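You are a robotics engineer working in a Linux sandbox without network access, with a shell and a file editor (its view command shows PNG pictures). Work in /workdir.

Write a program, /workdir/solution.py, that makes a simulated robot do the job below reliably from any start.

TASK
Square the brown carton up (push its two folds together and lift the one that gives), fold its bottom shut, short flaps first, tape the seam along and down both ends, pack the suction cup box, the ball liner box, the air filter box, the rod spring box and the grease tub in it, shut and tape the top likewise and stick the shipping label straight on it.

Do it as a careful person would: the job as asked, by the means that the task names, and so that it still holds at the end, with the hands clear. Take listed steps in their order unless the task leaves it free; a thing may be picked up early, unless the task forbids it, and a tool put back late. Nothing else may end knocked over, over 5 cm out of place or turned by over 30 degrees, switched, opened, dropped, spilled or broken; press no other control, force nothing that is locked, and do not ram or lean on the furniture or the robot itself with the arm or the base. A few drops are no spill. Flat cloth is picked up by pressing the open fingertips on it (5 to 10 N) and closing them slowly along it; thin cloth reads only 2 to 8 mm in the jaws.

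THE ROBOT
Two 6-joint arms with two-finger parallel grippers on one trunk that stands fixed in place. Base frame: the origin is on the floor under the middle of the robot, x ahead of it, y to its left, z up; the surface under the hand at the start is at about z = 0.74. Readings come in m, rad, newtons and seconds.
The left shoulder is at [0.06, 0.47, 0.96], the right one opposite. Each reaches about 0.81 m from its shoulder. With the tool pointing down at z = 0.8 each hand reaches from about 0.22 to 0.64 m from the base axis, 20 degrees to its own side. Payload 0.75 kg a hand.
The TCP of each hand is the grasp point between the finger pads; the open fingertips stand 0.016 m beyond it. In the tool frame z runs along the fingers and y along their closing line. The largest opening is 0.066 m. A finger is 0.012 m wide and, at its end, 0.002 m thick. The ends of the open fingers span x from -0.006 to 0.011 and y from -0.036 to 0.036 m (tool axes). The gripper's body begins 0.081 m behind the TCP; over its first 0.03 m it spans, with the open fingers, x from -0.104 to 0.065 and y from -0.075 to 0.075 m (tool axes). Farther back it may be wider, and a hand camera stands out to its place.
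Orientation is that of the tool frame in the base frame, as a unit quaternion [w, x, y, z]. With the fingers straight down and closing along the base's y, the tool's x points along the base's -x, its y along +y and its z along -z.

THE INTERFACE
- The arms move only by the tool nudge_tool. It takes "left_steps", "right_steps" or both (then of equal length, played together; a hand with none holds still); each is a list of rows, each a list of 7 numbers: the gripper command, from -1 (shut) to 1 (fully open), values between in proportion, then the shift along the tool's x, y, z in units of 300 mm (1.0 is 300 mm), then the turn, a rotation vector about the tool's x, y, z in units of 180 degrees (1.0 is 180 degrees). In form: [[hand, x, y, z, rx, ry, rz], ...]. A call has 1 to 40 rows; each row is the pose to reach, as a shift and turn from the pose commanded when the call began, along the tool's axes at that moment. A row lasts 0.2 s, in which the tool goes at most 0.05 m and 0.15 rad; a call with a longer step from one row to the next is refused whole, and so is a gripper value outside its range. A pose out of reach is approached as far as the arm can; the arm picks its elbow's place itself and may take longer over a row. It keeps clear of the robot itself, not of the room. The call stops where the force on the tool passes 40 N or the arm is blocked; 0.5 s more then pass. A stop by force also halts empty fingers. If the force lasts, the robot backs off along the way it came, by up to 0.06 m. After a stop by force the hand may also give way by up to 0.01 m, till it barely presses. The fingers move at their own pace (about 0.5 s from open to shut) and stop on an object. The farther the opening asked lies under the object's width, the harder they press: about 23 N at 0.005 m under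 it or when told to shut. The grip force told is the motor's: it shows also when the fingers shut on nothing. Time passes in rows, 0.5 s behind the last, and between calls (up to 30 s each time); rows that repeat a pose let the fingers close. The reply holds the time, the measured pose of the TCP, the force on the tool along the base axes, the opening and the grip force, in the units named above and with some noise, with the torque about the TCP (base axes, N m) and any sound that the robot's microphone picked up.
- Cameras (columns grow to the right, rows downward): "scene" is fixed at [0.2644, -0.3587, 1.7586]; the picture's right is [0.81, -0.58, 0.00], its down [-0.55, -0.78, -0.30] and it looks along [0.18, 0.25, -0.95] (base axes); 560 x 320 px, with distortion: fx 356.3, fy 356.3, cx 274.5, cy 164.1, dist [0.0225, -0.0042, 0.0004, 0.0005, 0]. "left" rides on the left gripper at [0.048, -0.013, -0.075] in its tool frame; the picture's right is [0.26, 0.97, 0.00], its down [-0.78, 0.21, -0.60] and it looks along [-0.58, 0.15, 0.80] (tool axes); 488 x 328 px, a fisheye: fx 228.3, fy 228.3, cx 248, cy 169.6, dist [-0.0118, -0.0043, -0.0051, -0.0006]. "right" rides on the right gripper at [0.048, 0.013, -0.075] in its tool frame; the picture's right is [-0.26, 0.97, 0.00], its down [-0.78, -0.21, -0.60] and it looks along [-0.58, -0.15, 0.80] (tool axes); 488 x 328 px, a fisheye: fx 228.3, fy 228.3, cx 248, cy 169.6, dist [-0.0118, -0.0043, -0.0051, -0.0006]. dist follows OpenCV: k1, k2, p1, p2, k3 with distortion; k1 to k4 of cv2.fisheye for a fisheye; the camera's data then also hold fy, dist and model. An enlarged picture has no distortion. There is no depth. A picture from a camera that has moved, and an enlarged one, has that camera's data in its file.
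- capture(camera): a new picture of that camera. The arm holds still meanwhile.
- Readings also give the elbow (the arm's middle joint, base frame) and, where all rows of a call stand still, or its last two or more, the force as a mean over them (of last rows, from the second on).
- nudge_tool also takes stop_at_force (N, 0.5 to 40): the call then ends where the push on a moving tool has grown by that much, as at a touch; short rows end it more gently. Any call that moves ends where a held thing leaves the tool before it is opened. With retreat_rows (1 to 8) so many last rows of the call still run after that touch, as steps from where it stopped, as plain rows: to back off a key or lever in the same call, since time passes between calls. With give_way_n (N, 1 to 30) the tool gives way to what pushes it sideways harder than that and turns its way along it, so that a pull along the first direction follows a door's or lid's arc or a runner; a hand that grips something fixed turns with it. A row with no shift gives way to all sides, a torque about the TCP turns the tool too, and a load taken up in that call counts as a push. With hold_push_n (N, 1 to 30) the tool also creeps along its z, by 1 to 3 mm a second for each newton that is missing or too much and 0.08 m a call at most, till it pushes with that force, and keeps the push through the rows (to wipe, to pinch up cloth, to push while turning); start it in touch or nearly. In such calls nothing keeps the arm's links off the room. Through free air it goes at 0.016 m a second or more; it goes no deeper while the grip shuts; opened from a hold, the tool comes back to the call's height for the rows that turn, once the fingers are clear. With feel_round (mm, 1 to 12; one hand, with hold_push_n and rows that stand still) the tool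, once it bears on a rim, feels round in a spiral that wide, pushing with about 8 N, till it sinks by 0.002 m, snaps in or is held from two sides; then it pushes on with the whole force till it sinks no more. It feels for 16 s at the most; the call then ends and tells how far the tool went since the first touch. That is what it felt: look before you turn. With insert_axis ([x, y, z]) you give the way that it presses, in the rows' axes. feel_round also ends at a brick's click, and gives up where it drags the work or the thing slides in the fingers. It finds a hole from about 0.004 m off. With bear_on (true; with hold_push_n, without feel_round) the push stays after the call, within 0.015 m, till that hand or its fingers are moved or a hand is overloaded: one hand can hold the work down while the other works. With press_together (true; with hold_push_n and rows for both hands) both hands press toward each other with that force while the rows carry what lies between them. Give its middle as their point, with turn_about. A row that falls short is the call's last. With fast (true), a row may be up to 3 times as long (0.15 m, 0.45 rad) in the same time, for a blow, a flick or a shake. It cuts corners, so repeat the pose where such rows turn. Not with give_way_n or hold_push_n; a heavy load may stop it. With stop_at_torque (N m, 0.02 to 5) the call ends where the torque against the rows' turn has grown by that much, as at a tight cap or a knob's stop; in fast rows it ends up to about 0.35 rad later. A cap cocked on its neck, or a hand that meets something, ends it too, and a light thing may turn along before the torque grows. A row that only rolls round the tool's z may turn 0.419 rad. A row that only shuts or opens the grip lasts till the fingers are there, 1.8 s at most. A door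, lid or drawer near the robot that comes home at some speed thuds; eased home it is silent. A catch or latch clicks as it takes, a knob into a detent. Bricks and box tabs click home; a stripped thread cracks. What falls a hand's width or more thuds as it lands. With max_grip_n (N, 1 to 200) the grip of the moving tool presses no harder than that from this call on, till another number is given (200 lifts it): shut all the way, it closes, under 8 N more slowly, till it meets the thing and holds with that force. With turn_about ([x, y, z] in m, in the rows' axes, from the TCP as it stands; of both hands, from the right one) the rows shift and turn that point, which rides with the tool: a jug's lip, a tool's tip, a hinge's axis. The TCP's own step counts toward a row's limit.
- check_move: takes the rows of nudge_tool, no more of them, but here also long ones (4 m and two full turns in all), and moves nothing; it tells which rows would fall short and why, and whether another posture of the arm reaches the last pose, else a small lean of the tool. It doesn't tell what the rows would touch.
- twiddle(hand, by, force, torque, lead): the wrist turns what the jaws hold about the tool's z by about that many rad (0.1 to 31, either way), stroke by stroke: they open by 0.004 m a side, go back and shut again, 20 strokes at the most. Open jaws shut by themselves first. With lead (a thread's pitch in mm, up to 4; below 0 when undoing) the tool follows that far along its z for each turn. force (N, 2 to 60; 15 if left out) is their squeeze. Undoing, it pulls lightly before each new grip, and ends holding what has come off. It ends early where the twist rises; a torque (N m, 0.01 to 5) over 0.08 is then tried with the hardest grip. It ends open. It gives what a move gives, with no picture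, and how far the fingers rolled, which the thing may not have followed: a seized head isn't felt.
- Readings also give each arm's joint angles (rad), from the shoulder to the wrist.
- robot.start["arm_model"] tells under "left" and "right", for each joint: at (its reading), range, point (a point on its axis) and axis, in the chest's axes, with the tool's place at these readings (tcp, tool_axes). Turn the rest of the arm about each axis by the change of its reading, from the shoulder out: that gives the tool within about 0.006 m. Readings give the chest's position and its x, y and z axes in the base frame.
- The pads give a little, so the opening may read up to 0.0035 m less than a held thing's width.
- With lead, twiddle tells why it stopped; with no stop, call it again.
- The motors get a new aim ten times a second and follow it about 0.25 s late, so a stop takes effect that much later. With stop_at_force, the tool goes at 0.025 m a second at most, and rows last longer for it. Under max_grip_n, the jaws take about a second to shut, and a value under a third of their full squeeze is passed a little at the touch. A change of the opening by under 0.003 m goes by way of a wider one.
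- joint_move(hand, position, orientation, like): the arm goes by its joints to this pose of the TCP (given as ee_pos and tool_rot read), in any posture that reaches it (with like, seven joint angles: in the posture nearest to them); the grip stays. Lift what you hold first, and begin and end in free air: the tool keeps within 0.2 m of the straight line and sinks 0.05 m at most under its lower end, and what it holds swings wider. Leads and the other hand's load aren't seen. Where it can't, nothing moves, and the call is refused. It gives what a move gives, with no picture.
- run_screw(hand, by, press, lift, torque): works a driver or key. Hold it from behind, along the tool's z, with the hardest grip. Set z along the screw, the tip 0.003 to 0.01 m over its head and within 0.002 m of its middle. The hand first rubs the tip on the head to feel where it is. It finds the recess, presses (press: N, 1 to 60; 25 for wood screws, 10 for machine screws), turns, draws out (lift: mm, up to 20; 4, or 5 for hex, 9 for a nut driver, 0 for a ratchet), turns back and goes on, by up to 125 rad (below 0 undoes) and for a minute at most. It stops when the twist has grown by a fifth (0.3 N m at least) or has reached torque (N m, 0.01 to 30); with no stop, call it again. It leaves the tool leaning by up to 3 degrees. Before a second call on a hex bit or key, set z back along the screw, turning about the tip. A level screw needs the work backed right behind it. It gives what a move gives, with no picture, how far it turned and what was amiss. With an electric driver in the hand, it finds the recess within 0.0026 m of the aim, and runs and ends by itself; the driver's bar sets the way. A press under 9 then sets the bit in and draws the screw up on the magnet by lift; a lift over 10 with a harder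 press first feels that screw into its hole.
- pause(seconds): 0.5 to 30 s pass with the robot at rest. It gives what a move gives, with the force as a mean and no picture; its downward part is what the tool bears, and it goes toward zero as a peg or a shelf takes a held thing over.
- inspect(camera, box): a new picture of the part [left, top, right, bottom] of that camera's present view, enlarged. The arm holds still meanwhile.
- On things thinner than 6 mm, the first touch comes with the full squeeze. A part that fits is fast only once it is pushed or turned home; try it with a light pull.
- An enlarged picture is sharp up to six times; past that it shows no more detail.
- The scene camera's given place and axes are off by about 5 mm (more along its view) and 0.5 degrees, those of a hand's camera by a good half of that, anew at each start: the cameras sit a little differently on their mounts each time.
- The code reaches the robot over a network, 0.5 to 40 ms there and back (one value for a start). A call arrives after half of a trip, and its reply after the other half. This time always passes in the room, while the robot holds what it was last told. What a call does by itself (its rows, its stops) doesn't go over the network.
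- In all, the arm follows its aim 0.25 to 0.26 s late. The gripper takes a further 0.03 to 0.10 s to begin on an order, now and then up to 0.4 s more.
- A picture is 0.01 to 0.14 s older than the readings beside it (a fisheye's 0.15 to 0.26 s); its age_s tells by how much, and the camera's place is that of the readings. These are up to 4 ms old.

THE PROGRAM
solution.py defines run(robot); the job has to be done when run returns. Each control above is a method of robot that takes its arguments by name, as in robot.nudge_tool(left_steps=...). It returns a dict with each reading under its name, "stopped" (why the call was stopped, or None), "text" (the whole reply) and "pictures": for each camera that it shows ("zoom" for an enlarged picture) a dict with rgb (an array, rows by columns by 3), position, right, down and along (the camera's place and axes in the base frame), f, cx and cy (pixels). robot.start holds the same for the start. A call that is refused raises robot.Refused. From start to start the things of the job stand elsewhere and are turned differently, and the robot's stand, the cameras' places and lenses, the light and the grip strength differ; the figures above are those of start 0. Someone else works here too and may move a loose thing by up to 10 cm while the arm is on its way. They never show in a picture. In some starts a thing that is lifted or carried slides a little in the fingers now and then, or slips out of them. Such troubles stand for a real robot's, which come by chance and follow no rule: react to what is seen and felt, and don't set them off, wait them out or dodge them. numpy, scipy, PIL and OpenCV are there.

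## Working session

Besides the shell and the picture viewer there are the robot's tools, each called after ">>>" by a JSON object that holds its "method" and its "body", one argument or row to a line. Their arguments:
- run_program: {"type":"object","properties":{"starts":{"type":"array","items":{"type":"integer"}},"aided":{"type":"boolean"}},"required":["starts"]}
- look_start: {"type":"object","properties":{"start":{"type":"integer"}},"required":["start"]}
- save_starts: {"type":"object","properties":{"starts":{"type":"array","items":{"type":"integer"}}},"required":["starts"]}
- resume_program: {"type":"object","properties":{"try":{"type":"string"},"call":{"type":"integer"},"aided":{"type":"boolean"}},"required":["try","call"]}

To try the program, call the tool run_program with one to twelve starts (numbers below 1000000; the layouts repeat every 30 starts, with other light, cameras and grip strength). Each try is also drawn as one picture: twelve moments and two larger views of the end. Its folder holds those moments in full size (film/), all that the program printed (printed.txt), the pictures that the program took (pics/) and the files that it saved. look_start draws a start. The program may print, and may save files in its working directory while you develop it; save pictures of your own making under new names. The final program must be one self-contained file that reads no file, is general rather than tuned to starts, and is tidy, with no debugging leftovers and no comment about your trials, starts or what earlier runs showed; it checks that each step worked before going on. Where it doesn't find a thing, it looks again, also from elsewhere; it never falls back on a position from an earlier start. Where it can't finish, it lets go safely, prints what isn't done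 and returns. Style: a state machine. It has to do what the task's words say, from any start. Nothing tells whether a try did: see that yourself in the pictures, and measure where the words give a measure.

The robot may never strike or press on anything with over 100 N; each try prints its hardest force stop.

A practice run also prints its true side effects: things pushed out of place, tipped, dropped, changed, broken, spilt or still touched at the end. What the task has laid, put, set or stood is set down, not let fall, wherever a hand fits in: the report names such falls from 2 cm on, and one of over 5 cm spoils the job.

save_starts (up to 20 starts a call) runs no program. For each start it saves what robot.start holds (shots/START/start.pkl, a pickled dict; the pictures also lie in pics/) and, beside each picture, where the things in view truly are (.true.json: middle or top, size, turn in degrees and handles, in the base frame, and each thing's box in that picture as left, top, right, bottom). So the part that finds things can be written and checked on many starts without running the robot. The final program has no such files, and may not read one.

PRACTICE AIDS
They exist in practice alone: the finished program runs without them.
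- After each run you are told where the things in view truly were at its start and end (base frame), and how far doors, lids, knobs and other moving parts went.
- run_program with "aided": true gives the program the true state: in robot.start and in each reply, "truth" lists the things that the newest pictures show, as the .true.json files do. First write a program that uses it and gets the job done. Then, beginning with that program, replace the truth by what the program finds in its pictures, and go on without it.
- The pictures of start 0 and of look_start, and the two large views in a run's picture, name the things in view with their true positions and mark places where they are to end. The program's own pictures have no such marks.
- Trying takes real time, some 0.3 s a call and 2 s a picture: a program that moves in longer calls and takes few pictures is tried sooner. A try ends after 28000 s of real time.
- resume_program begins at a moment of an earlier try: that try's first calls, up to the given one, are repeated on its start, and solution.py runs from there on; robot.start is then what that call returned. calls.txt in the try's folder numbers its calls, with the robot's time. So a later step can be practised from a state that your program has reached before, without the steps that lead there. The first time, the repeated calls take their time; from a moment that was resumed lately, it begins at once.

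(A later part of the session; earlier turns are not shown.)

```bash
cd /workdir; cat f/g_job.py
```

```text
# ---------------------------------------------------------------- the job, as a state machine

class Job(Bench):
    """Each state looks at what it works on, does its part, checks it and names the next state."""

    TRIES = 4

    def __init__(self, robot):
        super().__init__(robot)
        self.shots, self.flat_goal, self.packed = [], None, []
        self.turned, self.seat, self.gun_place = False, None, None

    def run(self, state='survey'):
        failures = Counter()
        for _ in range(150):
            try:
                state = getattr(self, state)()
            except Trouble as trouble:
                print(f'{state}: {trouble}')
                stage = state, self.turned, len(self.packed)
                failures[stage] += 1
                self.let_go()
                if failures[stage] >= self.TRIES:
                    break
                state = self.AFTER_TROUBLE.get(state, state)
            if state == 'done':
                print('The carton is packed, taped and labelled.')
                return
        print(f'Not done: the job stopped at "{state}" on the carton\'s {"top" if self.turned else "bottom"}.')

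    AFTER_TROUBLE = {'slide_flat': 'make_room', 'square_up': 'make_room', 'tape': 'fold_long', 'lay_label': 'take_label'}

    def let_go(self):
        """Put down the gun, free both hands and take them out of the way."""
        for hand in HANDS:
            arm = self.arms[hand]
            for _ in range(2):
                try:
                    if hand == 'right' and self.seat:
                        self.arms.move(0.06, right=raised(arm.goal, 0.04))
                        self.put_gun_back()
                    arm.load = []
                    if arm.goal[0][2] < 1.02:
                        self.arms.grip(hand, min(OPEN, max(arm.opening, arm.width + 0.012)), 3)
                        p, R = arm.goal
                        back = p - 0.04 * R[:, 2] + 0.01 * UP
                        self.arms.move(0.06, **{hand: [(back, R), (back + 0.05 * UP, R)]})
                except Trouble as trouble:
                    print(f'letting go: {trouble}')
                try:
                    self.go(hand, self.parks(hand)[0])
                    break
                except Trouble as trouble:
                    print(f'letting go: {trouble}')

    # ---- where the carton is worked on

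    def standing_place(self):
        return Carton(max(0.41, self.near + 0.11), -0.115, 102, 0, 0, 0, 0, 0, Carton.ON_FLAPS)

    def closing_place(self, top):
        return self.standing_place()._replace(x=0.43 if top else max(0.4, self.near + 0.09), y=-0.135, yaw=144 if top else 147)

    def packing_place(self):
        return Carton(max(0.41, self.near + 0.1), -0.155, 128, 0, 0, 0, 0, 0, Carton.ON_BOTTOM)

    # ---- states

    def survey(self):
        self.near, self.left, self.room = fit_room(self.look(outline_of([WORK_AREA]), 1, allowed=0))
        self.find_goods()
        self.find_label()
        self.find_gun()
        self.find_flat()
        self.extra = [block((0.25, 0.7), (-0.5, 0.3), (TABLE, 0.77))]
        return 'show_fingers'

    def show_fingers(self):
        self.shots = []
        for hand in HANDS:
            arm = self.arms[hand]
            for posture in self.showing_postures(hand):
                self.go(hand, posture)
                self.arms.grip(hand, OPEN, 1)
                self.shots.append((hand, arm.angles, arm.width, self.shown(self.enlarged(arm.tip[None], 0.075), masked=False)))
            self.go(hand, self.parks(hand)[0])
        self.learn(self.shots, [], 0.022)
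        if self.learn(self.shots, [], 0.003) > 0.002:
            raise Trouble('the fingertips do not show where the joints put them')
        self.extra = []
        return 'touch_table'

    def touch_table(self):
        self.find_goods()
        self.find_flat()
        touches = []
        for hand in HANDS:
            for key in self.touching_keys(hand):
                self.perform([stroke(0.12, **{hand: [raised(key, 0.1), raised(key, 0.03)]})], **{hand: 1})
                self.touch(hand, key)
                touches.append((hand, self.arms[hand].angles))
                self.arms.move(**{hand: raised(key, 0.1)})
            self.go(hand, self.parks(hand)[0])
        self.learn(self.shots, touches, 0.002)
        self.shots = []
        return 'make_room'

    def make_room(self):
        """Choose where to open the carton, and move the goods that would be in the way or out of reach later on."""
        self.find_goods()
        self.find_gun()
        self.find_flat()
        packing = self.packing_place()._replace(left=SPREAD_REST, right=SPREAD_REST)
        later = [Box(place.centre + UP * TABLE, rotz(place.yaw), V(HALF_LENGTH + 0.02, half, 0.05))
                 for place, half in ((self.standing_place(), HALF_WIDTH + 0.02), (self.closing_place(False), HALF_WIDTH + 0.035),
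                                     (packing, HALF_WIDTH + 0.075))]
        self.flat_goal, swept = self.place_to_open(later)
        for _ in range(2 * len(GOODS)):
            def merit(good, box):
                others = self.room + placed([FEEDER], *self.label[:2]) + packing.bulk() + [
                    place for other, place in self.goods.items() if other != good]
                ways = self.grasps('right', good, box, Solids(others), packing_grasps(good)) or \
                    self.grasps('left', good, box, Solids(others), relay_grasps(good))
                return ways[0][0] if ways else None

            solids = Solids(swept + later)
            amiss = [good for good, box in self.goods.items() if solids.gap(good_shape(good, box)) < 0 or merit(good, box) is None]
            if not amiss:
                return 'slide_flat'
            self.shift_one(amiss, swept + later, merit)
            self.find_goods()
        raise Trouble('the goods are still in the way')

    def shift_one(self, goods, taken, merit):
        for good in goods:
            if way := self.plan_shift(good, HANDS, taken, merit):
                return self.shift(good, *way)
        raise Trouble(f'there is no way to move the {goods[0].name}')

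    def place_to_open(self, later):
        """The place for the flat carton that needs the least moving of it and of the goods, and the room that it sweeps."""
        flat, gun = self.tube, Solids(placed(GUN_BOXES, *self.gun))
        fixed = Solids(self.room[2:] + placed([FEEDER], *self.label[:2]) + placed(GUN_BOXES, *self.gun))
        shapes = [shape for good, box in self.goods.items() if Solids(later).gap(shape := good_shape(good, box)) > 0]

        def slab(tube, margin):
            return Box(tube.middle, rotz(tube.yaw), FLAT_HALF + V(margin, margin, 0.03))

        def sweep(goal):
            way = [slab(mix(flat, goal, share), 0.008) for share in (0.5, 1)] if goal != flat else []
            return way + [Box(goal.fold - goal.along * 0.02, rotz(goal.yaw), V(0.042, 0.066, 0.05))]

        def rim(tube):
            return skin(slab(tube, 0)._replace(half=FLAT_HALF * FLAT), 0.04) + UP * 0.004

        options = []
        for (dx, dy), turn in itertools.product(grid(0.12, 0.015), range(-45, 46, 5)):
            yaw = flat.yaw + turn
            goal = Tube(*(flat.middle + V(dx, dy, 0) - heading(yaw) * norm((flat.middle - flat.fold) * FLAT))[:2].tolist(), yaw, flat.angle)
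            if math.hypot(dx, dy) < 0.001 and not turn:
                options.append((-0.4, flat))
            elif -105 < yaw < -60 and min(goal.x, (goal.fold + goal.along * 0.4)[0]) > self.near + 0.07:
                options.append((10 * math.hypot(dx, dy) + abs(turn) / 40, goal))
        found, room = [], min(0.006, fixed.gap(rim(flat)))
        for cost, goal in sorted(options):
            if found and cost > min(found)[0]:
                break
            margin = 0.004 if goal == flat or self.flat_goal else 0.012
            if gun.gap(hand_points(*beside_folds(goal, 0)[1])) < margin or \
                    min(fixed.gap(rim(mix(flat, goal, share))) for share in (0.5, 1)) < room - 1e-6:
                continue
            solids = Solids(sweep(goal))
            cost += sum(solids.gap(shape) < 0 for shape in shapes)
            if found and cost > min(found)[0]:
                continue
            tube = opened(goal)
            works = [pushing_folds(goal) + raising_walls(goal), standing(tube, self.standing_place())]
            works += [dragging(flat, goal, self.arms.shoulders)] if goal != flat else []
            if all(map(self.reaches, works)):
                found.append((cost, goal))
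        if not found:
            raise Trouble('there is no place to open the carton')
        return min(found)[1], sweep(min(found)[1])

    def slide_flat(self):
        if self.flat_goal == self.tube:
            return 'square_up'
        self.perform(dragging(self.tube, self.flat_goal, self.arms.shoulders), left=0, right=0)
        self.tube = self.flat_goal
        return 'make_room'

    def square_up(self):
        flat = self.tube
        start = [together(0.12, [beside_folds(flat, 0.1), beside_folds(flat, 0.03)])]
        self.approach(start + pushing_folds(flat) + raising_walls(flat), left=0, right=0)
        self.play(start)
        floors = []
        for hand, key in zip(HANDS, beside_folds(flat, 0)):
            floors.append(self.touch(hand, key) - TABLE)
            self.arms.move(0.03, **{hand: raised(key, 0.01)})
        if max(map(abs, floors)) > 0.005:
            raise Trouble('a finger came down on the carton')
        self.play(pushing_folds(flat, floors))
        if norm(self.arms.left.tip - self.arms.right.tip) > 0.37:
            raise Trouble('the fold did not give')
        self.play(raising_walls(flat))
        self.tube = opened(flat)
        return 'stand_up'

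    def stand_up(self):
        self.find_tube()
        goal = self.standing_place()._replace(skew=self.tube.angle - 90)
        strokes = standing(self.tube, goal)
        self.approach(strokes, left=0, right=0)
        self.play(strokes)
        self.tube, self.carton = None, goal
        return 'fold_short'

    def align(self, goal):
        """Slide the standing carton to a place."""
        for _ in range(3):
            if norm(self.carton.centre - goal.centre) < 0.014 and abs(self.carton.yaw - goal.yaw) < 4:
                return
            self.perform(pulling(self.carton, goal), right=1)
            self.carton = mix(self.carton, self.carton._replace(x=goal.x, y=goal.y, yaw=goal.yaw), 1)
            self.find_carton(left=(-40, 20), right=(-40, 20))

    def fold_short(self):
        self.find_carton(left=(-40, 20), right=(-40, 20))
        if not self.reaches(folding_short(self.carton)):
            self.align(self.standing_place())
        self.perform(folding_short(self.carton), left=0, right=0)
        self.carton = self.carton._replace(near=SHORT_REST, far=SHORT_REST, skew=self.carton.skew / 3)
        self.find_carton(near=(0, 76), far=(0, 76))
        if min(self.carton.near, self.carton.far) < 45:
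            raise Trouble('a short flap did not stay folded')
        return 'fold_long'

    def fold_long(self):
        self.find_carton(left=(-40, 56), right=(-40, 56))
        self.align(self.closing_place(self.turned))
        carton = self.carton
        self.perform(folding_left(carton) + folding_right(carton), right=1, left=-1)
        self.carton = carton._replace(near=90, far=90, left=90, right=90)
        self.find_carton(free=['left'])
        self.perform(straddling(self.carton), left=1)
        self.arms.move(0.1, right=[flap_press(carton, 0, 0.04, OPEN), flap_press(carton, -0.1, 0.1, OPEN)])
        return 'take_gun'

    def take_gun(self):
        self.find_gun(free=['right'])
        arm, (p, R) = self.arms.right, self.gun
        waist = bearing(PICKED.tool(p, R)[0] - arm.kin.shoulder)
        twist, middle = max(0, waist + 9 - bearing(R[:, 0])), p + R @ V(PICKED.along, 0.035, 0)
        self.gun_place = place = middle + rotz(twist) @ (p - middle), rotz(twist) @ R
        key = (*gun_arc(place, 0, 0), 0.055)
        lift = [gun_arc(place, angle, angle / 4) for angle in range(10, 61, 10)]
        self.approach([stroke(0, right=[raised(key, 0.1), key, *lift])], right=1)
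        self.arms.move(right=raised(key, 0.045), hold=1)
        if self.has_moved('right', 'red', p + GUN_LOOKS[0][1] @ R.T):
            raise Trouble('the tape gun has been moved')
        self.arms.settle('right')
        self.arms.move(0.04, right=key, hold=1)
        self.arms.settle('right')
        self.arms.grip('right', 0)
        self.check_gun()
        self.gun, self.seat = None, DROOPED
        self.arms.move(0.08, right=lift)
        arm.load = placed(GUN_BOXES, *self.seat.gun(np.zeros(3), np.eye(3)))
        self.arms.glide('right', arm.aim - V(0, 0.2, 0, 0, 0, 0))
        self.check_gun()
        return 'tape'

    def check_gun(self):
        if not 0.017 < self.arms.right.width < 0.026:
            self.seat, self.arms.right.load = None, []
            raise Trouble('the tape gun is not in the hand')

    def measure_seat(self):
        """Show the gun to the scene camera, to learn how it sits in the hand."""
        arm, options = self.arms.right, []
        solids = Solids(self.obstacles() + self.arms.left.boxes())
        for x, y, z, yaw, lean in itertools.product((0.44, 0.52), (-0.44, -0.36, -0.28), (0.9, 0.97), (130, 160), (30, 50, 70)):
            p, R = gun_upright(V(x, y, z), heading(yaw), lean)
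            q = self.posture('right', [self.seat.tool(p, R)], 1)[0]
            if q is not None and arm.kin.ease(q) > 0.1 and solids.gap(arm.points(q)) > 0.03:
                points = p + np.vstack([shape for _, shape in GUN_LOOKS]) @ R.T
                uv = self.view.project(points)
                hidden = Solids(arm.boxes(q, bare=True) + self.arms.left.boxes()).hide(points, self.view.eye, 0.005)
                lost = (hidden | (uv < 5).any(1) | (uv > self.view.size - 5).any(1)).mean()
                options.append((lost - 0.3 * unit(self.view.eye - p) @ R[:, 2], tuple(q)))
        for _, q in sorted(options)[:2]:
            self.go('right', V(*q))
            self.arms.grip('right', 0, 2)
            picture = self.shown(self.enlarged(outline_of(placed(GUN_BOXES, *self.seat.gun(*arm.pose))), 0.03))
            if seat := fit_seat(picture, arm.pose):
                self.seat = seat
                arm.load = placed(GUN_BOXES, *seat.gun(np.zeros(3), np.eye(3)))
                return
        raise Trouble('the tape gun is not to be seen in the hand')

    def tape(self):
        self.measure_seat()
        self.find_carton(free=[])
        carton = self.carton
        far, top, near = taping(carton, self.seat)
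        self.approach(far + top + near, right=1)
        self.arms.settle('right')
        self.arms.heard.clear()
        self.play(far)
        p, R = self.arms.left.goal
        self.arms.move(0.08, left=[(p + UP * 0.05, R), (p + UP * 0.08 + carton.along * 0.05 + carton.across * 0.12, R)])
        self.perform(steadying(carton), left=1)
        self.play(top + near)
        self.check_gun()
        self.arms.move(0.08, left=raised(self.arms.left.goal, 0.1))
        self.put_gun_back()
        if self.arms.heard.count('rip') < 6:
            raise Trouble('the tape did not run off the roll')
        return 'take_label' if self.turned else 'turn_over'

    def put_gun_back(self):
        lower = [gun_arc(self.gun_place, angle, max(0, angle - 40) / 2) for angle in (55, 45, 40, 30, 20, 10, 5, 0)]
        self.approach([stroke(0, right=[raised(lower[0], 0.06), *lower])], right=1)
        self.arms.move(0.06, right=lower, hold=1)
        self.arms.grip('right', 0.05)
        self.gun, self.seat, self.arms.right.load = self.gun_place, None, []
        self.arms.move(right=raised(lower[-1], 0.12))

    def turn_over(self):
        self.find_carton()
        goal = self.packing_place()._replace(skew=-self.carton.skew)
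        self.perform(turning_over(self.carton, goal), left=0, right=0)
        self.carton, self.turned = goal, True
        return 'spread'

    def spread(self):
        self.find_carton(left=(-70, 20), right=(-70, 20))
        self.perform(spreading(self.carton), left=0, right=0)
        self.carton = self.carton._replace(left=SPREAD_REST, right=SPREAD_REST)
        self.find_carton(left=(-76, 0), right=(-76, 0))
        if max(self.carton.left, self.carton.right) > -40:
            raise Trouble('a long flap did not stay out')
        return 'pack'

    def pack(self):
        """Put the next good in its slot; the left hand first brings over one that the right hand cannot take."""
        def ways(good, box):
            return self.grasps('right', good, box, Solids(self.obstacles(but=good)), packing_grasps(good))

        good = GOODS[len(self.packed)]
        for _ in range(3):
            self.find_good(good)
            if found := ways(good, self.goods[good]):
                break
            way = self.plan_shift(good, ['left'], [], lambda good, box: (ways(good, box) or [[None]])[0][0])
            if not way:
                raise Trouble(f'there is no way to bring the {good.name} over')
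            self.shift(good, *way)
            self.go('left', self.parks('left')[0])
        else:
            raise Trouble(f'the {good.name} is still out of reach')
        self.find_carton(free=['left'])
        x, y, turn, lean, roll = good.slot
        place = self.carton.centre + rotz(self.carton.yaw) @ V(x, y, 0) / 1000
        slot = good_box(good, *place[:2], self.carton.yaw, TABLE + 0.011 + abs(sind(roll)) * good.size[1] / 2000)
        key = good_key(slot, Grasp(turn, lean, roll))
        self.take('right', good, found[0][1])
        self.put('right', good, key, 0.985 - key[0][2], min(OPEN, good.size[1] / 1000 + 0.008))
        self.packed.append(good)
        return 'pack' if len(self.packed) < len(GOODS) else 'gather'

    def gather(self):
        self.find_carton()
        self.perform(gathering(self.carton), left=0, right=0)
        self.carton = self.carton._replace(left=-12, right=-12)
        self.find_carton(left=(-70, 20), right=(-70, 20))
        if min(self.carton.left, self.carton.right) < -36:
            raise Trouble('a long flap is still out')
        return 'fold_short'

    def take_label(self):
        self.find_carton()
        self.find_label()
        strokes = peeling(self.label)
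        self.approach(strokes, left=-1)
        self.play(strokes[:1])
        self.arms.settle('left')
        self.play(strokes[1:])
        return 'lay_label'

    def lay_label(self):
        laying, dabbing = labelling(self.carton)
        self.approach(laying + dabbing, left=-1)
        self.play(laying[:1])
        self.arms.settle('left')
        self.play(laying[1:])
        self.perform(dabbing, right=1)
        for hand in HANDS:
            self.go(hand, self.parks(hand)[0])
        return 'done'


def run(robot):
    cv2.setNumThreads(1)
    Job(robot).run()
```

```bash
cd /workdir; cat f/d_vision.py
```

```text
# ---------------------------------------------------------------- pictures

# hue, its tolerance and the least strength, in the plane of log(red / green) and log(green / blue)
TINTS = {'teal': (174, 14, 0.28), 'green': (142, 16, 0.25), 'blue': (235, 20, 0.3), 'red': (6, 20, 0.45),
         'yellow': (82, 11, 0.62), 'tape': (58, 24, 0.66), 'brown': (55, 24, 0.15)}
DEPTHS = V(0.0005, 0.001, 0.002, 0.004)[:, None, None]
BINS = 12


def ramp(value):
    return np.clip(value + 0.5, 0, 1).astype(np.float32)


def sample(image, uv):
    points = uv.reshape(-1, 2).astype(np.float32)
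    padded = np.resize(points, (len(points) // 1000 + 1, 1000, 2)) if len(points) > 1000 else points[None]
    return cv2.remap(image, padded, None, cv2.INTER_LINEAR).ravel()[:len(points)].reshape(uv.shape[:-1])


class Picture:
    """A picture, the true place of its camera, and which pixels the arms leave free."""

    def __init__(self, data, turn, shift, blockers=()):
        self.data, self.size = data, V(*data['rgb'].shape[1::-1])
        self.focal, self.middle = V(data['f'], data.get('fy', data['f'])), V(data['cx'], data['cy'])
        self.fisheye, self.dist = data.get('model') == 'fisheye', data.get('dist', np.zeros(5))
        self.place(turn, shift)
        self.rgb = cv2.GaussianBlur(data['rgb'].astype(np.float32), (0, 0), 0.7)
        log = np.log(self.rgb + 8)
        self.colour = np.dstack([log.mean(2), log[..., 0] - log[..., 1], log[..., 1] - log[..., 2]])
        self.free, self.cache = np.ones(log.shape[:2], np.float32), {}
        if blockers:
            grid = np.dstack(np.meshgrid(*[np.linspace(0, n, int(n / 5)) for n in self.size]))
            hidden = Solids(blockers).hide(self.eye + 1.5 * self.rays(grid).reshape(-1, 3), self.eye, 0.003)
            self.free = cv2.resize(1 - hidden.reshape(grid.shape[:2]).astype(np.float32), log.shape[1::-1])
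        if self.fisheye:
            self.free *= cv2.erode(ramp(self.rgb.max(2) - 8), np.ones((7, 7)))
        self.free[:3] = self.free[-3:] = self.free[:, :3] = self.free[:, -3:] = 0

    def place(self, turn, shift):
        self.eye = self.data['position'] + shift
        self.axes = turn @ np.column_stack([self.data[name] for name in ('right', 'down', 'along')])

    def stretch(self, r):
        k = self.dist
        return 1 + r * r * (k[0] + r * r * (k[1] + r * r * (k[2] + r * r * k[3] if self.fisheye else k[4])))

    def project(self, points):
        local = (points - self.eye) @ self.axes
        side = np.linalg.norm(local[..., :2], axis=-1, keepdims=True) + 1e-12
        r = np.arctan2(side, local[..., 2:]) if self.fisheye else side / np.maximum(local[..., 2:], 1e-3)
        return self.middle + self.focal * local[..., :2] / side * r * self.stretch(np.minimum(r, 1.5))

    def rays(self, uv):
        plane = (uv - self.middle) / self.focal
        r = seen = np.linalg.norm(plane, axis=-1, keepdims=True) + 1e-12
        for _ in range(6):
            r = seen / self.stretch(np.minimum(r, 1.5))
        angle = r if self.fisheye else np.arctan(r)
        return np.concatenate([plane / seen * np.sin(angle), np.cos(angle)], -1) @ self.axes.T

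    def on_plane(self, uv, z):
        ray = self.rays(uv)
        return self.eye + ray * (z - self.eye[2]) / ray[..., 2:]

    def tint(self, name):
        """How far each pixel has a colour, from 0 to 1."""
        if name not in self.cache:
            light, a, b = self.colour.transpose(2, 0, 1)
            strength = np.hypot(a, b)
            if name == 'dark':
                level = ramp((48 - self.rgb.max(2) + 0.65 * self.rgb.min(2)) / 36)
            elif name == 'white':
                level = ramp((light - 4.85) / 0.5) * ramp((0.2 - strength) / 0.1)
            else:
                hue, tolerance, least = TINTS[name]
                level = ramp((tolerance - abs(wrap(np.degrees(np.arctan2(b, a)) - hue))) / 8) * ramp((strength - least) / 0.2)
            if name not in ('dark', 'brown'):
                filled = np.zeros_like(level)
                for contour in cv2.findContours((level > 0.4).astype(np.uint8), cv2.RETR_EXTERNAL, cv2.CHAIN_APPROX_SIMPLE)[0]:
                    hull = cv2.convexHull(contour)
                    if cv2.contourArea(contour) > 0.55 * cv2.contourArea(hull) > 0:
                        cv2.fillConvexPoly(filled, hull, 1.0)
                level = np.maximum(level, cv2.erode(filled, np.ones((3, 3))))
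            self.cache[name] = level
        return self.cache[name]

    def blobs(self, tint, z):
        """The patches of a colour, laid on a level plane: middle and area."""
        mask = cv2.morphologyEx((self.tint(tint) * self.free > 0.5).astype(np.uint8), cv2.MORPH_CLOSE, np.ones((3, 3)))
        found = []
        for contour in cv2.findContours(mask, cv2.RETR_EXTERNAL, cv2.CHAIN_APPROX_SIMPLE)[0]:
            if cv2.contourArea(contour) > 20 and self.rays(contour[:, 0])[:, 2].max() < -0.2:
                moments = cv2.moments(cv2.convexHull(self.on_plane(contour[:, 0], z)[:, :2].astype(np.float32) * 1000))
                found.append((V(moments['m10'], moments['m01']) / moments['m00'] / 1000, moments['m00'] / 1e6))
        return found

    def outline(self, vertices, loose=0):
        """Points on a convex body's outline, and outward steps of one metre; not between the last loose vertices."""
        uv = self.project(vertices)
        first = cv2.convexHull(uv.astype(np.float32), returnPoints=False)[:, 0]
        second = np.roll(first, -1)
        side = uv[second] - uv[first]
        ends = np.r_[0, np.cumsum(np.linalg.norm(side, axis=1) * (np.minimum(first, second) < len(uv) - loose))]
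        marks = (np.arange(72) + 0.5) / 72 * ends[-1]
        n = np.searchsorted(ends, marks) - 1
        points = uv[first[n]] + side[n] * ((marks - ends[n]) / np.diff(ends)[n])[:, None]
        normals = side[n, ::-1] * V(1, -1) / np.linalg.norm(side[n], axis=1, keepdims=True)
        return points, normals * self.focal[0] / norm(vertices.mean(0) - self.eye)

    def contrast(self, tint, points, normals):
        """For points of an outline: by how much more the colour shows inside than outside, and whether they are in view."""
        level, free = self.tint(tint), sample(self.free, points)
        steps = DEPTHS.reshape(-1, *[1] * points.ndim) * normals
        return (sample(level, points - steps) - sample(level, points + steps)).mean(0) * free, free

    def match(self, tint, vertices):
        """How well a body of one colour fits, and how much of its outline is in view."""
        points, normals = self.outline(vertices)
        contrast, free = self.contrast(tint, points, normals)
        step = normals / norm(normals[0])
        inner, outer = (cv2.remap(self.colour, (points + s * step).astype(np.float32)[None], None, cv2.INTER_LINEAR)[0] for s in (-1, 1))
        sharp = np.linalg.norm(inner - outer, axis=1) * sample(self.tint(tint), points - 4 * step) * free
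        return (contrast + np.sqrt(sharp)).mean() / 1.6, free.mean()

    def edges(self, blur):
        """For each direction across it, how much of an edge runs through each pixel, from 0 to 1."""
        if blur not in self.cache:
            smooth = cv2.GaussianBlur(self.colour * np.float32([1, 4, 3]), (0, 0), blur)
            gx, gy = (cv2.Sobel(smooth, cv2.CV_32F, *order) * (blur + 0.7) / 8 for order in ((1, 0), (0, 1)))
            xx, xy, yy = (gx * gx).sum(2), (gx * gy).sum(2), (gy * gy).sum(2)
            free = self.free * (1 - cv2.dilate(cv2.erode(ramp((self.tint('dark') - 0.6) * 5) * ramp(
                (0.2 - np.hypot(self.colour[..., 1], self.colour[..., 2])) / 0.05), np.ones((5, 5))), np.ones((11, 11))))
            layers = []
            for c, s, _ in map(heading, np.arange(BINS) * 180 / BINS):
                across = np.maximum(c * c * xx + 2 * c * s * xy + s * s * yy, 0)
                strength = np.maximum(np.sqrt(across) - 1.5 * np.sqrt(np.maximum(xx + yy - across, 0)), 0)
                layers.append(strength / (strength + 0.04) * free)
            self.cache[blur] = np.vstack(layers).astype(np.float32)
        return self.cache[blur]

    def support(self, points, runs, blur, shifts=None):
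        """How much of an edge shows at points of lines that run a given way; with shifts, for each of them."""
        uv = self.project(points)
        run = self.project(points + 0.001 * runs) - uv
        layer = np.round((np.arctan2(run[:, 1], run[:, 0]) / math.pi + 0.5) * BINS) % BINS
        if shifts is not None:
            uv = uv + sum(shifts[:, n, None, None] * (self.project(points + 0.01 * axis) - uv) / 0.01
                          for n, axis in enumerate((AHEAD, LEFT)))
        return sample(self.edges(blur), np.clip(uv, 0, self.size - 1) + layer[:, None] * V(0, self.size[1]))


def climb(score, start, steps, scales=(4, 2, 1, 0.5, 0.25)):
    """The nearest peak of a score."""
    x = np.array(start, float)
    best = score(x)
    for scale in scales:
        for _ in range(8):
            before = best
            for step in np.vstack([np.diag(steps), -np.diag(steps)]) * scale:
                if step.any() and (value := score(x + step)) > best:
                    x, best = x + step, value
            if best == before:
                break
    return x


def grid(reach, step):
    line = np.arange(-reach, reach + step / 2, step)
    return np.dstack(np.meshgrid(line, line)).reshape(-1, 2)


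# ---------------------------------------------------------------- finding things

def fit_room(picture):
    """The table's near edge, its left edge, and boxes for the table, the wall and what else stands there for good."""
    def plan(image, xs, ys):
        """An image laid on the table, with no value where it is hidden."""
        uv = picture.project(np.stack(np.meshgrid(xs, ys, [TABLE], indexing='ij'), -1)[:, :, 0])
        return np.ma.masked_where(sample(picture.free, uv) < 0.9, sample(image, uv))

    def edge(line, rows):
        """Where wood begins along a line."""
        level = np.ma.median(rows, axis=1)
        steps = [level[n:n + 4].mean() - level[n - 4:n].mean() for n in range(4, len(line) - 4)]
        return line[4 + np.argmax([step or 0 for step in steps])]

    wood = picture.colour[..., 1] + picture.colour[..., 2]
    xs, ys = np.arange(0.17, 0.42, 0.005), np.arange(0.42, -0.05, -0.005)
    left = edge(ys, plan(wood, np.arange(0.4, 0.9, 0.01), ys).T)
    near = edge(xs, plan(wood, xs, left - np.arange(0.02, 0.85, 0.01)))
    xs, ys = np.arange(0.56, 0.95, 0.005), left - np.arange(0.2, 0.84, 0.01)
    bare = plan(wood, xs, ys)
    pale = (bare < np.ma.median(bare[:12]) / 2).filled(False) & (plan(picture.colour[..., 0], xs, ys) > 4.5).filled(False)
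    sheet = cv2.morphologyEx(pale.astype(np.uint8), cv2.MORPH_OPEN, np.ones((3, 3)))
    fronts = np.column_stack([xs[sheet.argmax(0)], ys])[sheet.any(0)]
    room = [PLATFORM, block((near, 1.2), (left - 0.935, left), (0, TABLE)), block((near, 1.2), (left + 0.005, 1), (0, 0.81)),
            block((-0.5, 1.2), (left - 1.2, left - 0.935), (0, 2))]
    lines = [(np.abs(fronts @ heading(yaw)[:2] - away) < 0.008, yaw, away)
             for yaw in range(-20, 21, 2) for away in np.arange(0.5, 0.9, 0.004)]
    on_line, yaw, away = max(lines, key=lambda line: line[0].sum())
    if on_line.sum() >= 12:
        span = fronts[on_line] @ heading(yaw + 90)[:2]
        axes = rotz(yaw) @ rot(LEFT, -BOARD_SLOPE)
        foot = heading(yaw) * away + heading(yaw + 90) * (span.min() + span.max()) / 2 + UP * TABLE
        room.append(Box(foot + axes @ V(0.2, 0, -0.04), axes, V(0.205, np.ptp(span) / 2 + 0.04, 0.045)))
    return near, left, room


def fit_good(picture, good, floor=TABLE):
    """The good's box, or None where it is not plainly seen."""
    def match(x):
        return picture.match(good.tint, good_shape(good, good_box(good, *x, floor)))

    found = []
    for middle, area in picture.blobs(good.tint, floor + good.size[2] / 1500):
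        if 0.35 < area / (good.size[0] * good.size[1] / 1e6) < 2.8:
            yaw = max(range(0, 180, 10), key=lambda angle: match((*middle, angle))[0])
            x = climb(lambda x: match(x)[0], (*middle, yaw), V(0.001, 0.001, 0 if good == TUB else 2))
            score, seen = match(x)
            if seen > 0.55 and score > 0.4 * seen:
                found.append((score, tuple(x)))
    return good_box(good, *max(found)[1], floor) if found else None


def fit_label(picture):
    """The label on its feeder as a flat box whose x points away from the free end, or None."""
    def box(x):
        return Box(V(x[0], x[1], LABEL_Z), rotz(x[2]), LABEL_HALF)

    def score(x):
        return picture.match('white', corners(box(x)))[0]

    found = []
    for middle, area in picture.blobs('white', LABEL_Z):
        if 0.5 < area / (4 * LABEL_HALF[0] * LABEL_HALF[1]) < 1.6:
            yaw = max(range(-90, 90, 5), key=lambda angle: score((*middle, angle)))
            found.append(climb(score, (*middle, yaw), V(0.001, 0.001, 1)))
    best = max(found, key=score, default=None)
    return box(best) if found and score(best) > 0.35 else None


def gun_match(pictures, p, R):
    return sum(picture.match(tint, p + shape @ R.T)[0] for picture in pictures for tint, shape in GUN_LOOKS)


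def fit_gun(picture):
    """The pose of the tape gun as it lies on the table, or None."""
    def pose(x):
        return V(x[0], x[1], GUN_Z) - rotz(x[2]) @ ROLL, rotz(x[2])

    def score(x):
        return gun_match([picture], *pose(x))

    found = []
    for middle, area in picture.blobs('red', GUN_Z + 0.026):
        if 0.0025 < area < 0.006:
            yaw = max(range(-90, 90, 3), key=lambda angle: score((*middle, angle)))
            found.append(climb(score, (*middle, yaw), V(0.001, 0.001, 0.5)))
    best = max(found, key=score, default=None)
    return pose(best) if found and score(best) > 1.3 else None


def box_lines(boxes, eye, hiders=None):
    """Points on the long edges of thin boxes that show from the eye, and the way that each edge runs."""
    points, runs = [], []
    for box in boxes:
        for axis, other in ((0, 2), (2, 0)):
            line = np.linspace(-1, 1, int(box.half[axis] / 0.004) + 3)[1:-1, None] * box.half[axis] * box.axes[:, axis]
            for s, t in itertools.product((1, -1), repeat=2):
                points.append(box.centre + line + s * box.half[1] * box.axes[:, 1] + t * box.half[other] * box.axes[:, other])
                runs.append(np.broadcast_to(box.axes[:, axis], line.shape))
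    points, runs = np.vstack(points), np.vstack(runs)
    shown = ~Solids(hiders or boxes).hide(points, eye, -0.0004)
    return points[shown], runs[shown]


def flat_lines(tube):
    """The outline of the flat carton and the slots between its flaps."""
    length, half = 2 * FLAT_HALF[0], FLAT_HALF[1]
    lines = [((0, -0.05), (0, 0.05)), ((length, -0.05), (length, 0.05))]
    for s in (1, -1):
        lines += [((x, s * 0.055), (x, s * (half - 0.006))) for x in (0.003, 0.158, 0.164, length - 0.003)]
        lines += [((0.005, s * (half - 0.002)), (0.155, s * (half - 0.002))), ((0.168, s * half), (length - 0.005, s * half))]
    axes = rotz(tube.yaw)[:, :2]
    parts = [np.linspace(a, b, int(math.dist(a, b) / 0.006)) @ axes.T for a, b in lines]
    return (tube.fold + UP * 0.0085 + np.vstack(parts),
            np.vstack([np.broadcast_to(unit(part[-1] - part[0]), part.shape) for part in parts]))


def search(picture, guesses, lines, reach, blur=2.0):
    """Among these shapes, each shifted over the table by up to reach, the one whose edges show best."""
    shifts, found = grid(reach, 0.002 * blur if reach > 0.1 else 0.003), []
    for guess in guesses:
        scores = (picture.support(*lines(guess), blur, shifts) - 0.1).sum(1)
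        dx, dy = shifts[scores.argmax()]
        found.append((scores.max(), guess._replace(x=guess.x + dx, y=guess.y + dy)))
    return [shape for _, shape in sorted(found, reverse=True)]


def refine(picture, shape, lines, steps, scales=(2, 1, 0.4)):
    """The nearest fit of a shape's edges, its score, and the mean support of the edges that are in view."""
    def score(x):
        return (picture.support(*lines(type(shape)(*x)), 0.9) - 0.1).sum()

    shape = type(shape)(*climb(score, shape, steps, scales).tolist())
    points, runs = lines(shape)
    seen = sample(picture.free, picture.project(points)).sum()
    return score(shape), picture.support(points, runs, 0.9).sum() / max(seen, 0.4 * len(points)), shape


def fit_flat(picture, middle, reach, yaws):
    """The flat carton, sought round a place, or None."""
    guesses = [Tube(*(middle - heading(yaw) * FLAT_HALF[0])[:2], yaw, 2) for yaw in yaws]
    found = search(picture, guesses, flat_lines, reach, 3.0 if reach > 0.1 else 2.0)[:3]
    _, quality, tube = max(refine(picture, guess, flat_lines, V(0.001, 0.001, 0.3, 0), (4, 2, 1, 0.4)) for guess in found)
    return tube if quality > 0.3 else None


def fit_tube(picture, guess):
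    """The opened carton as it lies, or None."""
    def lines(tube):
        return box_lines(tube.boxes(), picture.eye)

    guesses = [guess._replace(yaw=guess.yaw + turn, angle=angle) for turn in range(-16, 17, 2) for angle in (60, 70, 76, 82, 88)]
    found = search(picture, guesses, lines, 0.06)[:4]
    _, quality, tube = max(refine(picture, tube, lines, V(0.001, 0.001, 0.4, 1)) for tube in found)
    return tube if quality > 0.25 else None


def fit_carton(picture, guess, flaps, reach=0.03, turn=12):
    """The standing carton near a guess, or None; flaps gives the range of angles for each flap that is to be measured."""
    def lines(carton):
        return box_lines(carton.boxes(), picture.eye)

    def with_flaps(carton):
        for side, (low, high) in flaps.items():
            def score(option, side=side):
                points, runs = box_lines([option.flap(side)], picture.eye, option.boxes())
                return (picture.support(points, runs, 0.9) - 0.15).sum() if len(points) else 0

            carton = max((carton._replace(**{side: angle}) for angle in np.arange(low, high + 1, 2.0)), key=score)
        return carton

    guesses = [guess._replace(yaw=guess.yaw + angle) for angle in np.arange(-turn, turn + 1, 1.5)]
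    steps = V(0.001, 0.001, 0.4, 0.7, *[1.5 * (side in flaps) for side in SIDES], 0)
    fits = [refine(picture, with_flaps(carton), lines, steps) for carton in search(picture, guesses, lines, reach)[:2]]
    carton = search(picture, [max(fits)[2]], lines, 0.012)[0]
    _, quality, carton = max(fits + [refine(picture, with_flaps(carton), lines, steps)])
    return carton if quality > 0.22 else None


def finger_shape(p, R, width, side):
    """The last 25 mm of a finger; the last four points are where it is cut off."""
    sections = [(x, side * (width / 2 + y), z) for xs, ys, z in (((-0.0013, 0.0057), (0, 0.002), 0.0163),
                                                                ((-0.0098, 0.0147), (0.002, 0.011), -0.009)) for x in xs for y in ys]
    return p + np.array(sections) @ R.T


def find_fingers(picture, p, R, width, reach):
    """Where the two fingertips show in a picture: (place in the tool frame, pixel) for each that is plainly seen."""
    outlines = [picture.outline(finger_shape(p, R, width, side), loose=4) for side in (1, -1)]
    scale = norm(outlines[0][1][0])

    def best(parts, shifts):
        scores = sum(picture.contrast('dark', points + shifts[:, None], normals)[0].mean(1) for points, normals in parts)
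        return shifts[scores.argmax()], scores.max()

    common, _ = best(outlines, grid(reach, 0.001) * scale)
    found = []
    for side, outline in zip((1, -1), outlines):
        shift, _ = best([outline], common + grid(0.005, 0.0005) * scale)
        shift, score = best([outline], shift + grid(0.0005, 0.000125) * scale)
        tip = V(0.002, side * width / 2, 0.012)
        if score > 0.35:
            found.append((tip, picture.project(p + R @ tip) + shift))
    return found


def solve_errors(arms, sights, touches):
    """The scene camera's turn and shift and both arms' joint offsets, from fingertips seen and the table touched."""
    def pose(x, hand, angles):
        return arms[hand].kin.pose(angles + x[6:].reshape(2, 6)[HANDS.index(hand)])

    def misfit(x):
        out = [x / np.r_[[0.007] * 3, 0.005, 0.005, 0.009, np.tile([0.012, 0.012, 0.012, 0.035, 0.035, 0.035], 2)] * 0.7]
        for hand, angles, picture, fingers in sights:
            p, R = pose(x, hand, angles)
            picture.place(rmat(x[:3]), x[3:6])
            out += [(picture.project(p + R @ tip) - uv) * norm(p - picture.eye) / picture.focal[0] / 0.0008 for tip, uv in fingers]
        for hand, angles in touches:
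            p, R = pose(x, hand, angles)
            out.append([(hand_points(p, R, 0)[:, 2].min() + 0.0005 - TABLE) / 0.0006])
        return np.concatenate(out)

    result = least_squares(misfit, np.zeros(18), loss='soft_l1', x_scale=0.01, max_nfev=40)
    return result.x, float(np.median(np.abs(misfit(result.x)[18:]))) * 0.0008
```

```bash
cd /workdir; cat f/z_dev.py; cat dev/x1.py; cat dev/b.sh; cat tmp/ck.py; cat tmp/st.sh; cat tmp/sub.py; nproc
```

```text
# ---------------------------------------------------------------- development only
import pickle, os, sys, glob, builtins, time, base64, zlib, traceback
np.set_printoptions(precision=3, suppress=True, linewidth=200)
CK = None
STOP = None
LIMIT = 2400
class Rec:
    def __init__(s, robot):
        s._r = robot; s.start = robot.start; s.Refused = robot.Refused; s.n = 0; s.last = robot.start; s.truth = {}
        s.f = open('log.pkl', 'wb'); pickle.dump(('start', {}, robot.start), s.f); s.f.flush()
    def __getattr__(s, name):
        def call(**k):
            r = getattr(s._r, name)(**k)
            s.n += 1
            if 'clock' in r: s.last = r
            if name in ('inspect', 'capture'): s.truth = {t['name']: t for t in r.get('truth') or []}
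            keep = dict(r)
            if name not in ('inspect', 'capture'): keep.pop('pictures', None); keep.pop('truth', None)
            pickle.dump((name, k, keep), s.f); s.f.flush()
            return r
        return call
def quiet(limit=2100):
    import threading
    sys.stdout = open('out.txt', 'w', buffering=1)
    def bark(): print('WATCHDOG'); os._exit(1)
    t = threading.Timer(limit, bark); t.daemon = True; t.start()
def enc(x):
    if isinstance(x, tuple) and hasattr(x, '_fields'): return ('@', type(x).__name__, [enc(v) for v in x])
    if isinstance(x, dict): return ('@', 'dict', [(enc(k), enc(v)) for k, v in x.items()])
    if isinstance(x, (list, tuple)): return type(x)(enc(v) for v in x)
    return x
def dec(x):
    if isinstance(x, tuple) and len(x) == 3 and isinstance(x[0], str) and x[0] == '@':
        if x[1] == 'dict': return {dec(k): dec(v) for k, v in x[2]}
        if x[1] == 'Good': return [g for g in GOODS if g.name == x[2][0]][0]
        return globals()[x[1]](*[dec(v) for v in x[2]])
    if isinstance(x, (list, tuple)): return type(x)(dec(v) for v in x)
    return x
def mm(v): return '(' + ' '.join(f'{1000 * a:.0f}' for a in v) + ')'
def true_carton(T):
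    th = {n[13:]: t for n, t in T.items() if n.startswith('brown carton ')}
    flaps = ' '.join(f"{n.split()[0][0]}{n.split()[1][0]}{t['now']:.0f}" for n, t in th.items() if 'now' in t)
    c = yaw = None
    if 'inside' in th: c, yaw = V(*th['inside']['top']), th['inside']['yaw'] % 180
    for end in ('top', 'bottom'):
        for a, b, d in (('front', 'back', 90), ('left', 'right', 0)):
            if c is None and f'{a} {end} flap' in th and f'{b} {end} flap' in th:
                p, q = V(*th[f'{a} {end} flap']['pivot']), V(*th[f'{b} {end} flap']['pivot'])
                c, yaw = (p + q) / 2, (bearing(th[f'{a} {end} flap']['axis']) + 90 - d) % 180
    return c, yaw, flaps
class DevArms(Arms):
    def note(s, what, hands, n):
        print(f'  {s.robot.n} {what}', ' | '.join(f'{h[0].upper()} {mm(s[h].tip)} lag{mm(s[h].lag)} F{s[h].force.round().astype(int)} w{s[h].width * 1000:.0f}' for h in hands), *s.heard[n:])
    def move(s, speed=0.12, turn=0.6, hold=0, **ways):
        n = len(s.heard)
        try: super().move(speed, turn, hold, **ways)
        finally: s.note('m', ways, n)
    def swing(s, hand, posture, step=1.5):
        n = len(s.heard)
        if step < 1.5: print('  DECLINED', step, s[hand].aim, posture)
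        try: super().swing(hand, posture, step)
        finally: s.note('s', [hand], n)
class Dev(Job):
    def __init__(s, robot, ck):
        if not ck:
            globals()['Arms'], old = DevArms, Arms
            super().__init__(robot); globals()['Arms'] = old
            s.first = {k: robot.start[k] for k in robot.start if k not in ('pictures', 'truth', 'text')}
            s.first['pictures'] = {'scene': dict(robot.start['pictures']['scene'], rgb=robot.start['pictures']['scene']['rgb'] * 0)}
            return
        now, robot.start = robot.start, ck['first']
        super().__init__.__func__ and None
        s.arms = DevArms(robot); robot.start = now; robot.n = ck['n']
        s.__dict__.update(dec(ck['job'])); s.first = ck['first']
        s.view = Picture(s.first['pictures']['scene'], *s.camera); s.shots = []
        for h in HANDS: s.arms[h].__dict__.update(dec(ck[h]))
        for k, v in getattr(Dev, 'DEFAULTS', {}).items(): s.__dict__.setdefault(k, v)
    def save(s, state):
        ck = dict(first=s.first, n=s.arms.robot.n, state=state, job=enc({k: v for k, v in s.__dict__.items() if k not in ('arms', 'view', 'shots', 'first')}),
                  **{h: enc({k: v for k, v in s.arms[h].__dict__.items() if k != 'kin'}) for h in HANDS})
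        open(f'ck_{s.arms.robot.n}.bin', 'wb').write(zlib.compress(pickle.dumps(ck)))
    def seek(s, name, *a, **k):
        t0 = time.process_time(); n0 = s.arms.robot.n
        f = super().seek(name, *a, **k); T = s.arms.robot.truth; say = ''
        if name == 'carton':
            c, yaw, flaps = true_carton(T)
            say = f'{mm(f[:2])} yaw {f.yaw:.0f} skew {f.skew:.0f} flaps {np.round(f[4:8])}' + (f' ERR {mm(f.centre[:2] - c[:2])} {wrap(f.yaw - yaw, 180):.1f}' if c is not None else '') + ' true ' + flaps
        elif name in ('flat carton', 'opened carton'):
            c, yaw, flaps = true_carton(T); w = T.get('brown carton'); say = f'{mm(f[:2])} yaw {f.yaw:.1f} angle {f.angle:.0f}'
            if w: say += f" ERR {mm((f.fold + f.along * (CARD / 2 + HALF_LENGTH) - w['centre'])[:2])} {wrap(f.yaw - w['yaw'], 180):.1f}"
            elif c is not None: say += f' ERR~ {wrap(f.yaw - yaw, 180):.1f}'
            say += ' true ' + flaps
        elif name == 'tape gun':
            t = T.get('red tape gun'); roll = f[0] + f[1] @ ROLL; say = f'{mm(roll)} yaw {bearing(f[1][:, 0]):.1f}'
            if t: say += f" ERR {mm((roll - t['centre'] - rotz(t['yaw']) @ V(0.0345, 0.0077, 0))[:2])} {wrap(bearing(f[1][:, 0]) - t['yaw'], 180):.1f} tilt {t['tilt']}"
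        else:
            t = T.get('shipping label' if name == 'label' else name); say = f'{mm(f.centre)} yaw {bearing(f.axes[:, 0]):.0f}'
            if t: say += f" ERR {mm(f.centre - t['centre'])} {wrap(bearing(f.axes[:, 0]) - t['yaw'], 90):.0f} tilt {t['tilt']}"
        print(f'  {s.arms.robot.n} SEE {name} {say} q {QUAL[-1] if QUAL else 0:.2f} cpu {time.process_time() - t0:.1f}'); QUAL.clear()
        return f
    def find_goods(s):
        super().find_goods(); T = s.arms.robot.truth
        print(f'  {s.arms.robot.n} SEE goods', ' '.join(f"{g.tint}{mm(b.centre[:2])}" + (f"E{mm((b.centre - T[g.name]['centre'])[:2])}" if g.name in T else '') for g, b in s.goods.items()))
    def learn(s, *a):
        m = super().learn(*a)
        print(f'  LEARN {m * 1000:.2f} cam', np.degrees(rvec(s.camera[0])).round(2), mm(s.camera[1]), *[np.degrees(s.arms[h].offsets).round(1) for h in HANDS]); return m
    def has_moved(s, *a):
        m = super().has_moved(*a); print(f'  {s.arms.robot.n} has_moved', m); return m
    def shift(s, good, hand, grasp, goal):
        print('  SHIFT', good.name, hand, grasp, mm(goal.centre)); super().shift(good, hand, grasp, goal)
    def measure_seat(s):
        super().measure_seat(); print('  SEAT', s.seat, s.arms.robot.truth.get('red tape gun'))
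QUAL = []
_refine = refine
def refine(*a, **k):
    r = _refine(*a, **k); QUAL.append(float(r[1])); QUAL.sort(); return r
def staged(name, f):
    def g(s):
        r = s.arms.robot
        print(f'== {r.n} {name} t={r.last.get("clock", 0):.0f} cpu={time.process_time():.0f}'); s.save(name)
        if STOP and STOP(s, name): return 'done'
        return f(s)
    return g
def run(robot):
    cv2.setNumThreads(1); quiet(LIMIT)
    for nm in [n for n, f in vars(Job).items() if n in STATES]: setattr(Dev, nm, staged(nm, getattr(Dev, nm)))
    ck = CK and pickle.loads(zlib.decompress(base64.b64decode(CK)))
    try:
        job = Dev(Rec(robot), ck)
        job.run(*([START or ck['state']] if ck else []))
        print(f'== {job.arms.robot.n} end t={job.arms.robot.last.get("clock", 0):.0f} cpu={time.process_time():.0f}')
        job.arms.robot.inspect(camera='scene', box=[0, 0, *job.view.size.astype(int).tolist()])
        print('TRUE', true_carton(job.arms.robot.truth))
    except Exception: traceback.print_exc(file=sys.stdout)
START = None
STATES = 'survey show_fingers touch_table make_room slide_flat square_up stand_up fold_short fold_long take_gun tape turn_over spread pack gather take_label lay_label'.split()
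def square_up(s):
    flat = s.tube; A = s.arms
    def angle():
        s.enlarged(outline_of(flat.boxes()), 0.03); return true_carton(A.robot.truth)[2]
    start = [together(0.12, [beside_folds(flat, 0.1), beside_folds(flat, 0.03)])]
    s.approach(start + pushing_folds(flat) + raising_walls(flat), left=0, right=0); s.play(start)
    z0 = {}
    for hand, key in zip(HANDS, beside_folds(flat, 0)):
        s.touch(hand, key); z0[hand] = A[hand].tip[2]; A.move(0.03, **{hand: raised(key, 0.01)})
    for ll, lean, lift in ((12, 26, 0.03), (24, 26, 0.03), (12, 12, 0.03), (5, 33, 0.015)):
        ul, ur = z0['left'] - TABLE - 0.002, z0['right'] - TABLE
        A.move(0.05, left=fold_key(flat, 'left', -0.016, 0.012, ll), right=fold_key(flat, 'right', 0.409, 0.012, lean))
        A.move(0.02, 0.5, 1, left=(*fold_key(flat, 'left', -0.016, ul, ll), -5 * UP), right=fold_key(flat, 'right', 0.409, ur, lean))
        a = flat.along
        for F, up in ((8, 0), (8, lift), (12, lift), (16, lift), (20, lift), (25, lift)):
            A.move(0.02, 0.5, 2, left=(*fold_key(flat, 'left', -0.003, ul, ll), a * F - 5 * UP), right=(*fold_key(flat, 'right', 0.396 - up * 0.1, ur + up, lean), -a * F))
            print('  X', ll, lean, F, up, 'zL %.1f zR %.1f' % ((A.left.tip[2] - z0['left']) * 1000, (A.right.tip[2] - z0['right']) * 1000), 'd %.1f' % (norm(A.left.tip - A.right.tip) * 1000),
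                  'F %.0f %.0f' % (-A.left.force @ a, A.right.force @ a), mm(A.left.lag), mm(A.right.lag), angle())
        A.move(0.02, 0.5, 1, right=[(*fold_key(flat, 'right', 0.396, ur + 0.004, lean), -a * 4), fold_key(flat, 'right', 0.415, ur + 0.004, lean)], left=[(*fold_key(flat, 'left', -0.003, ul, ll), a * 4), fold_key(flat, 'left', -0.012, ul + 0.004, ll)])
        A.move(0.05, left=fold_key(flat, 'left', -0.02, 0.03, ll), right=fold_key(flat, 'right', 0.415, 0.03, lean))
        flat = fit_flat(s.look(outline_of(flat.boxes()), free=[]), flat.middle, 0.03, flat.yaw + np.arange(-8, 9, 2)) or flat
    return 'done'
Dev.square_up = square_up
Dev.touch_table = lambda s: 'make_room'
Dev.TRIES = 1
#!/bin/bash
# build the development solution.py from f/ plus the given files
cd /workdir; cat f/[a-y]_*.py f/z_dev.py "$@" > solution.py; python3 -m py_compile solution.py && echo built
"""ck.py RUN_START CALL [python lines] -> builds solution.py to resume"""
import sys,glob,base64,os
d=glob.glob(f'/workdir/runs/{sys.argv[1]}')[0]
open('/workdir/dev/ck.py','w').write(f"CK = {base64.b64encode(open(f'{d}/ck_{sys.argv[2]}.bin','rb').read())!r}\n"+'\n'.join(sys.argv[3:])+'\n')
os.system('/workdir/dev/b.sh dev/ck.py')
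#!/bin/bash
# st.sh RUN : the states and troubles of each start of a run
for d in /workdir/runs/$1_*; do echo "# $(basename $d): $(grep -E '^== ' $d/out.txt | awk '{printf "%s:%s ", $2, $3}' | sed 's/survey.*touch_table//; s/make_room/room/g; s/slide_flat/sl/g; s/fold_//g') $(grep -E '^== ' $d/out.txt | tail -1 | cut -d' ' -f4-)"; grep -vE '^(==|  |TRUE)' $d/out.txt | cut -c1-${2:-170} | uniq | head -${3:-12}; done
def sub(f,a,b):
    f='/workdir/f/'+[x for x in __import__('os').listdir('/workdir/f') if x.startswith(f)][0]
    s=open(f).read(); assert s.count(a)==1,(f,s.count(a),a); open(f,'w').write(s.replace(a,b))
2
```

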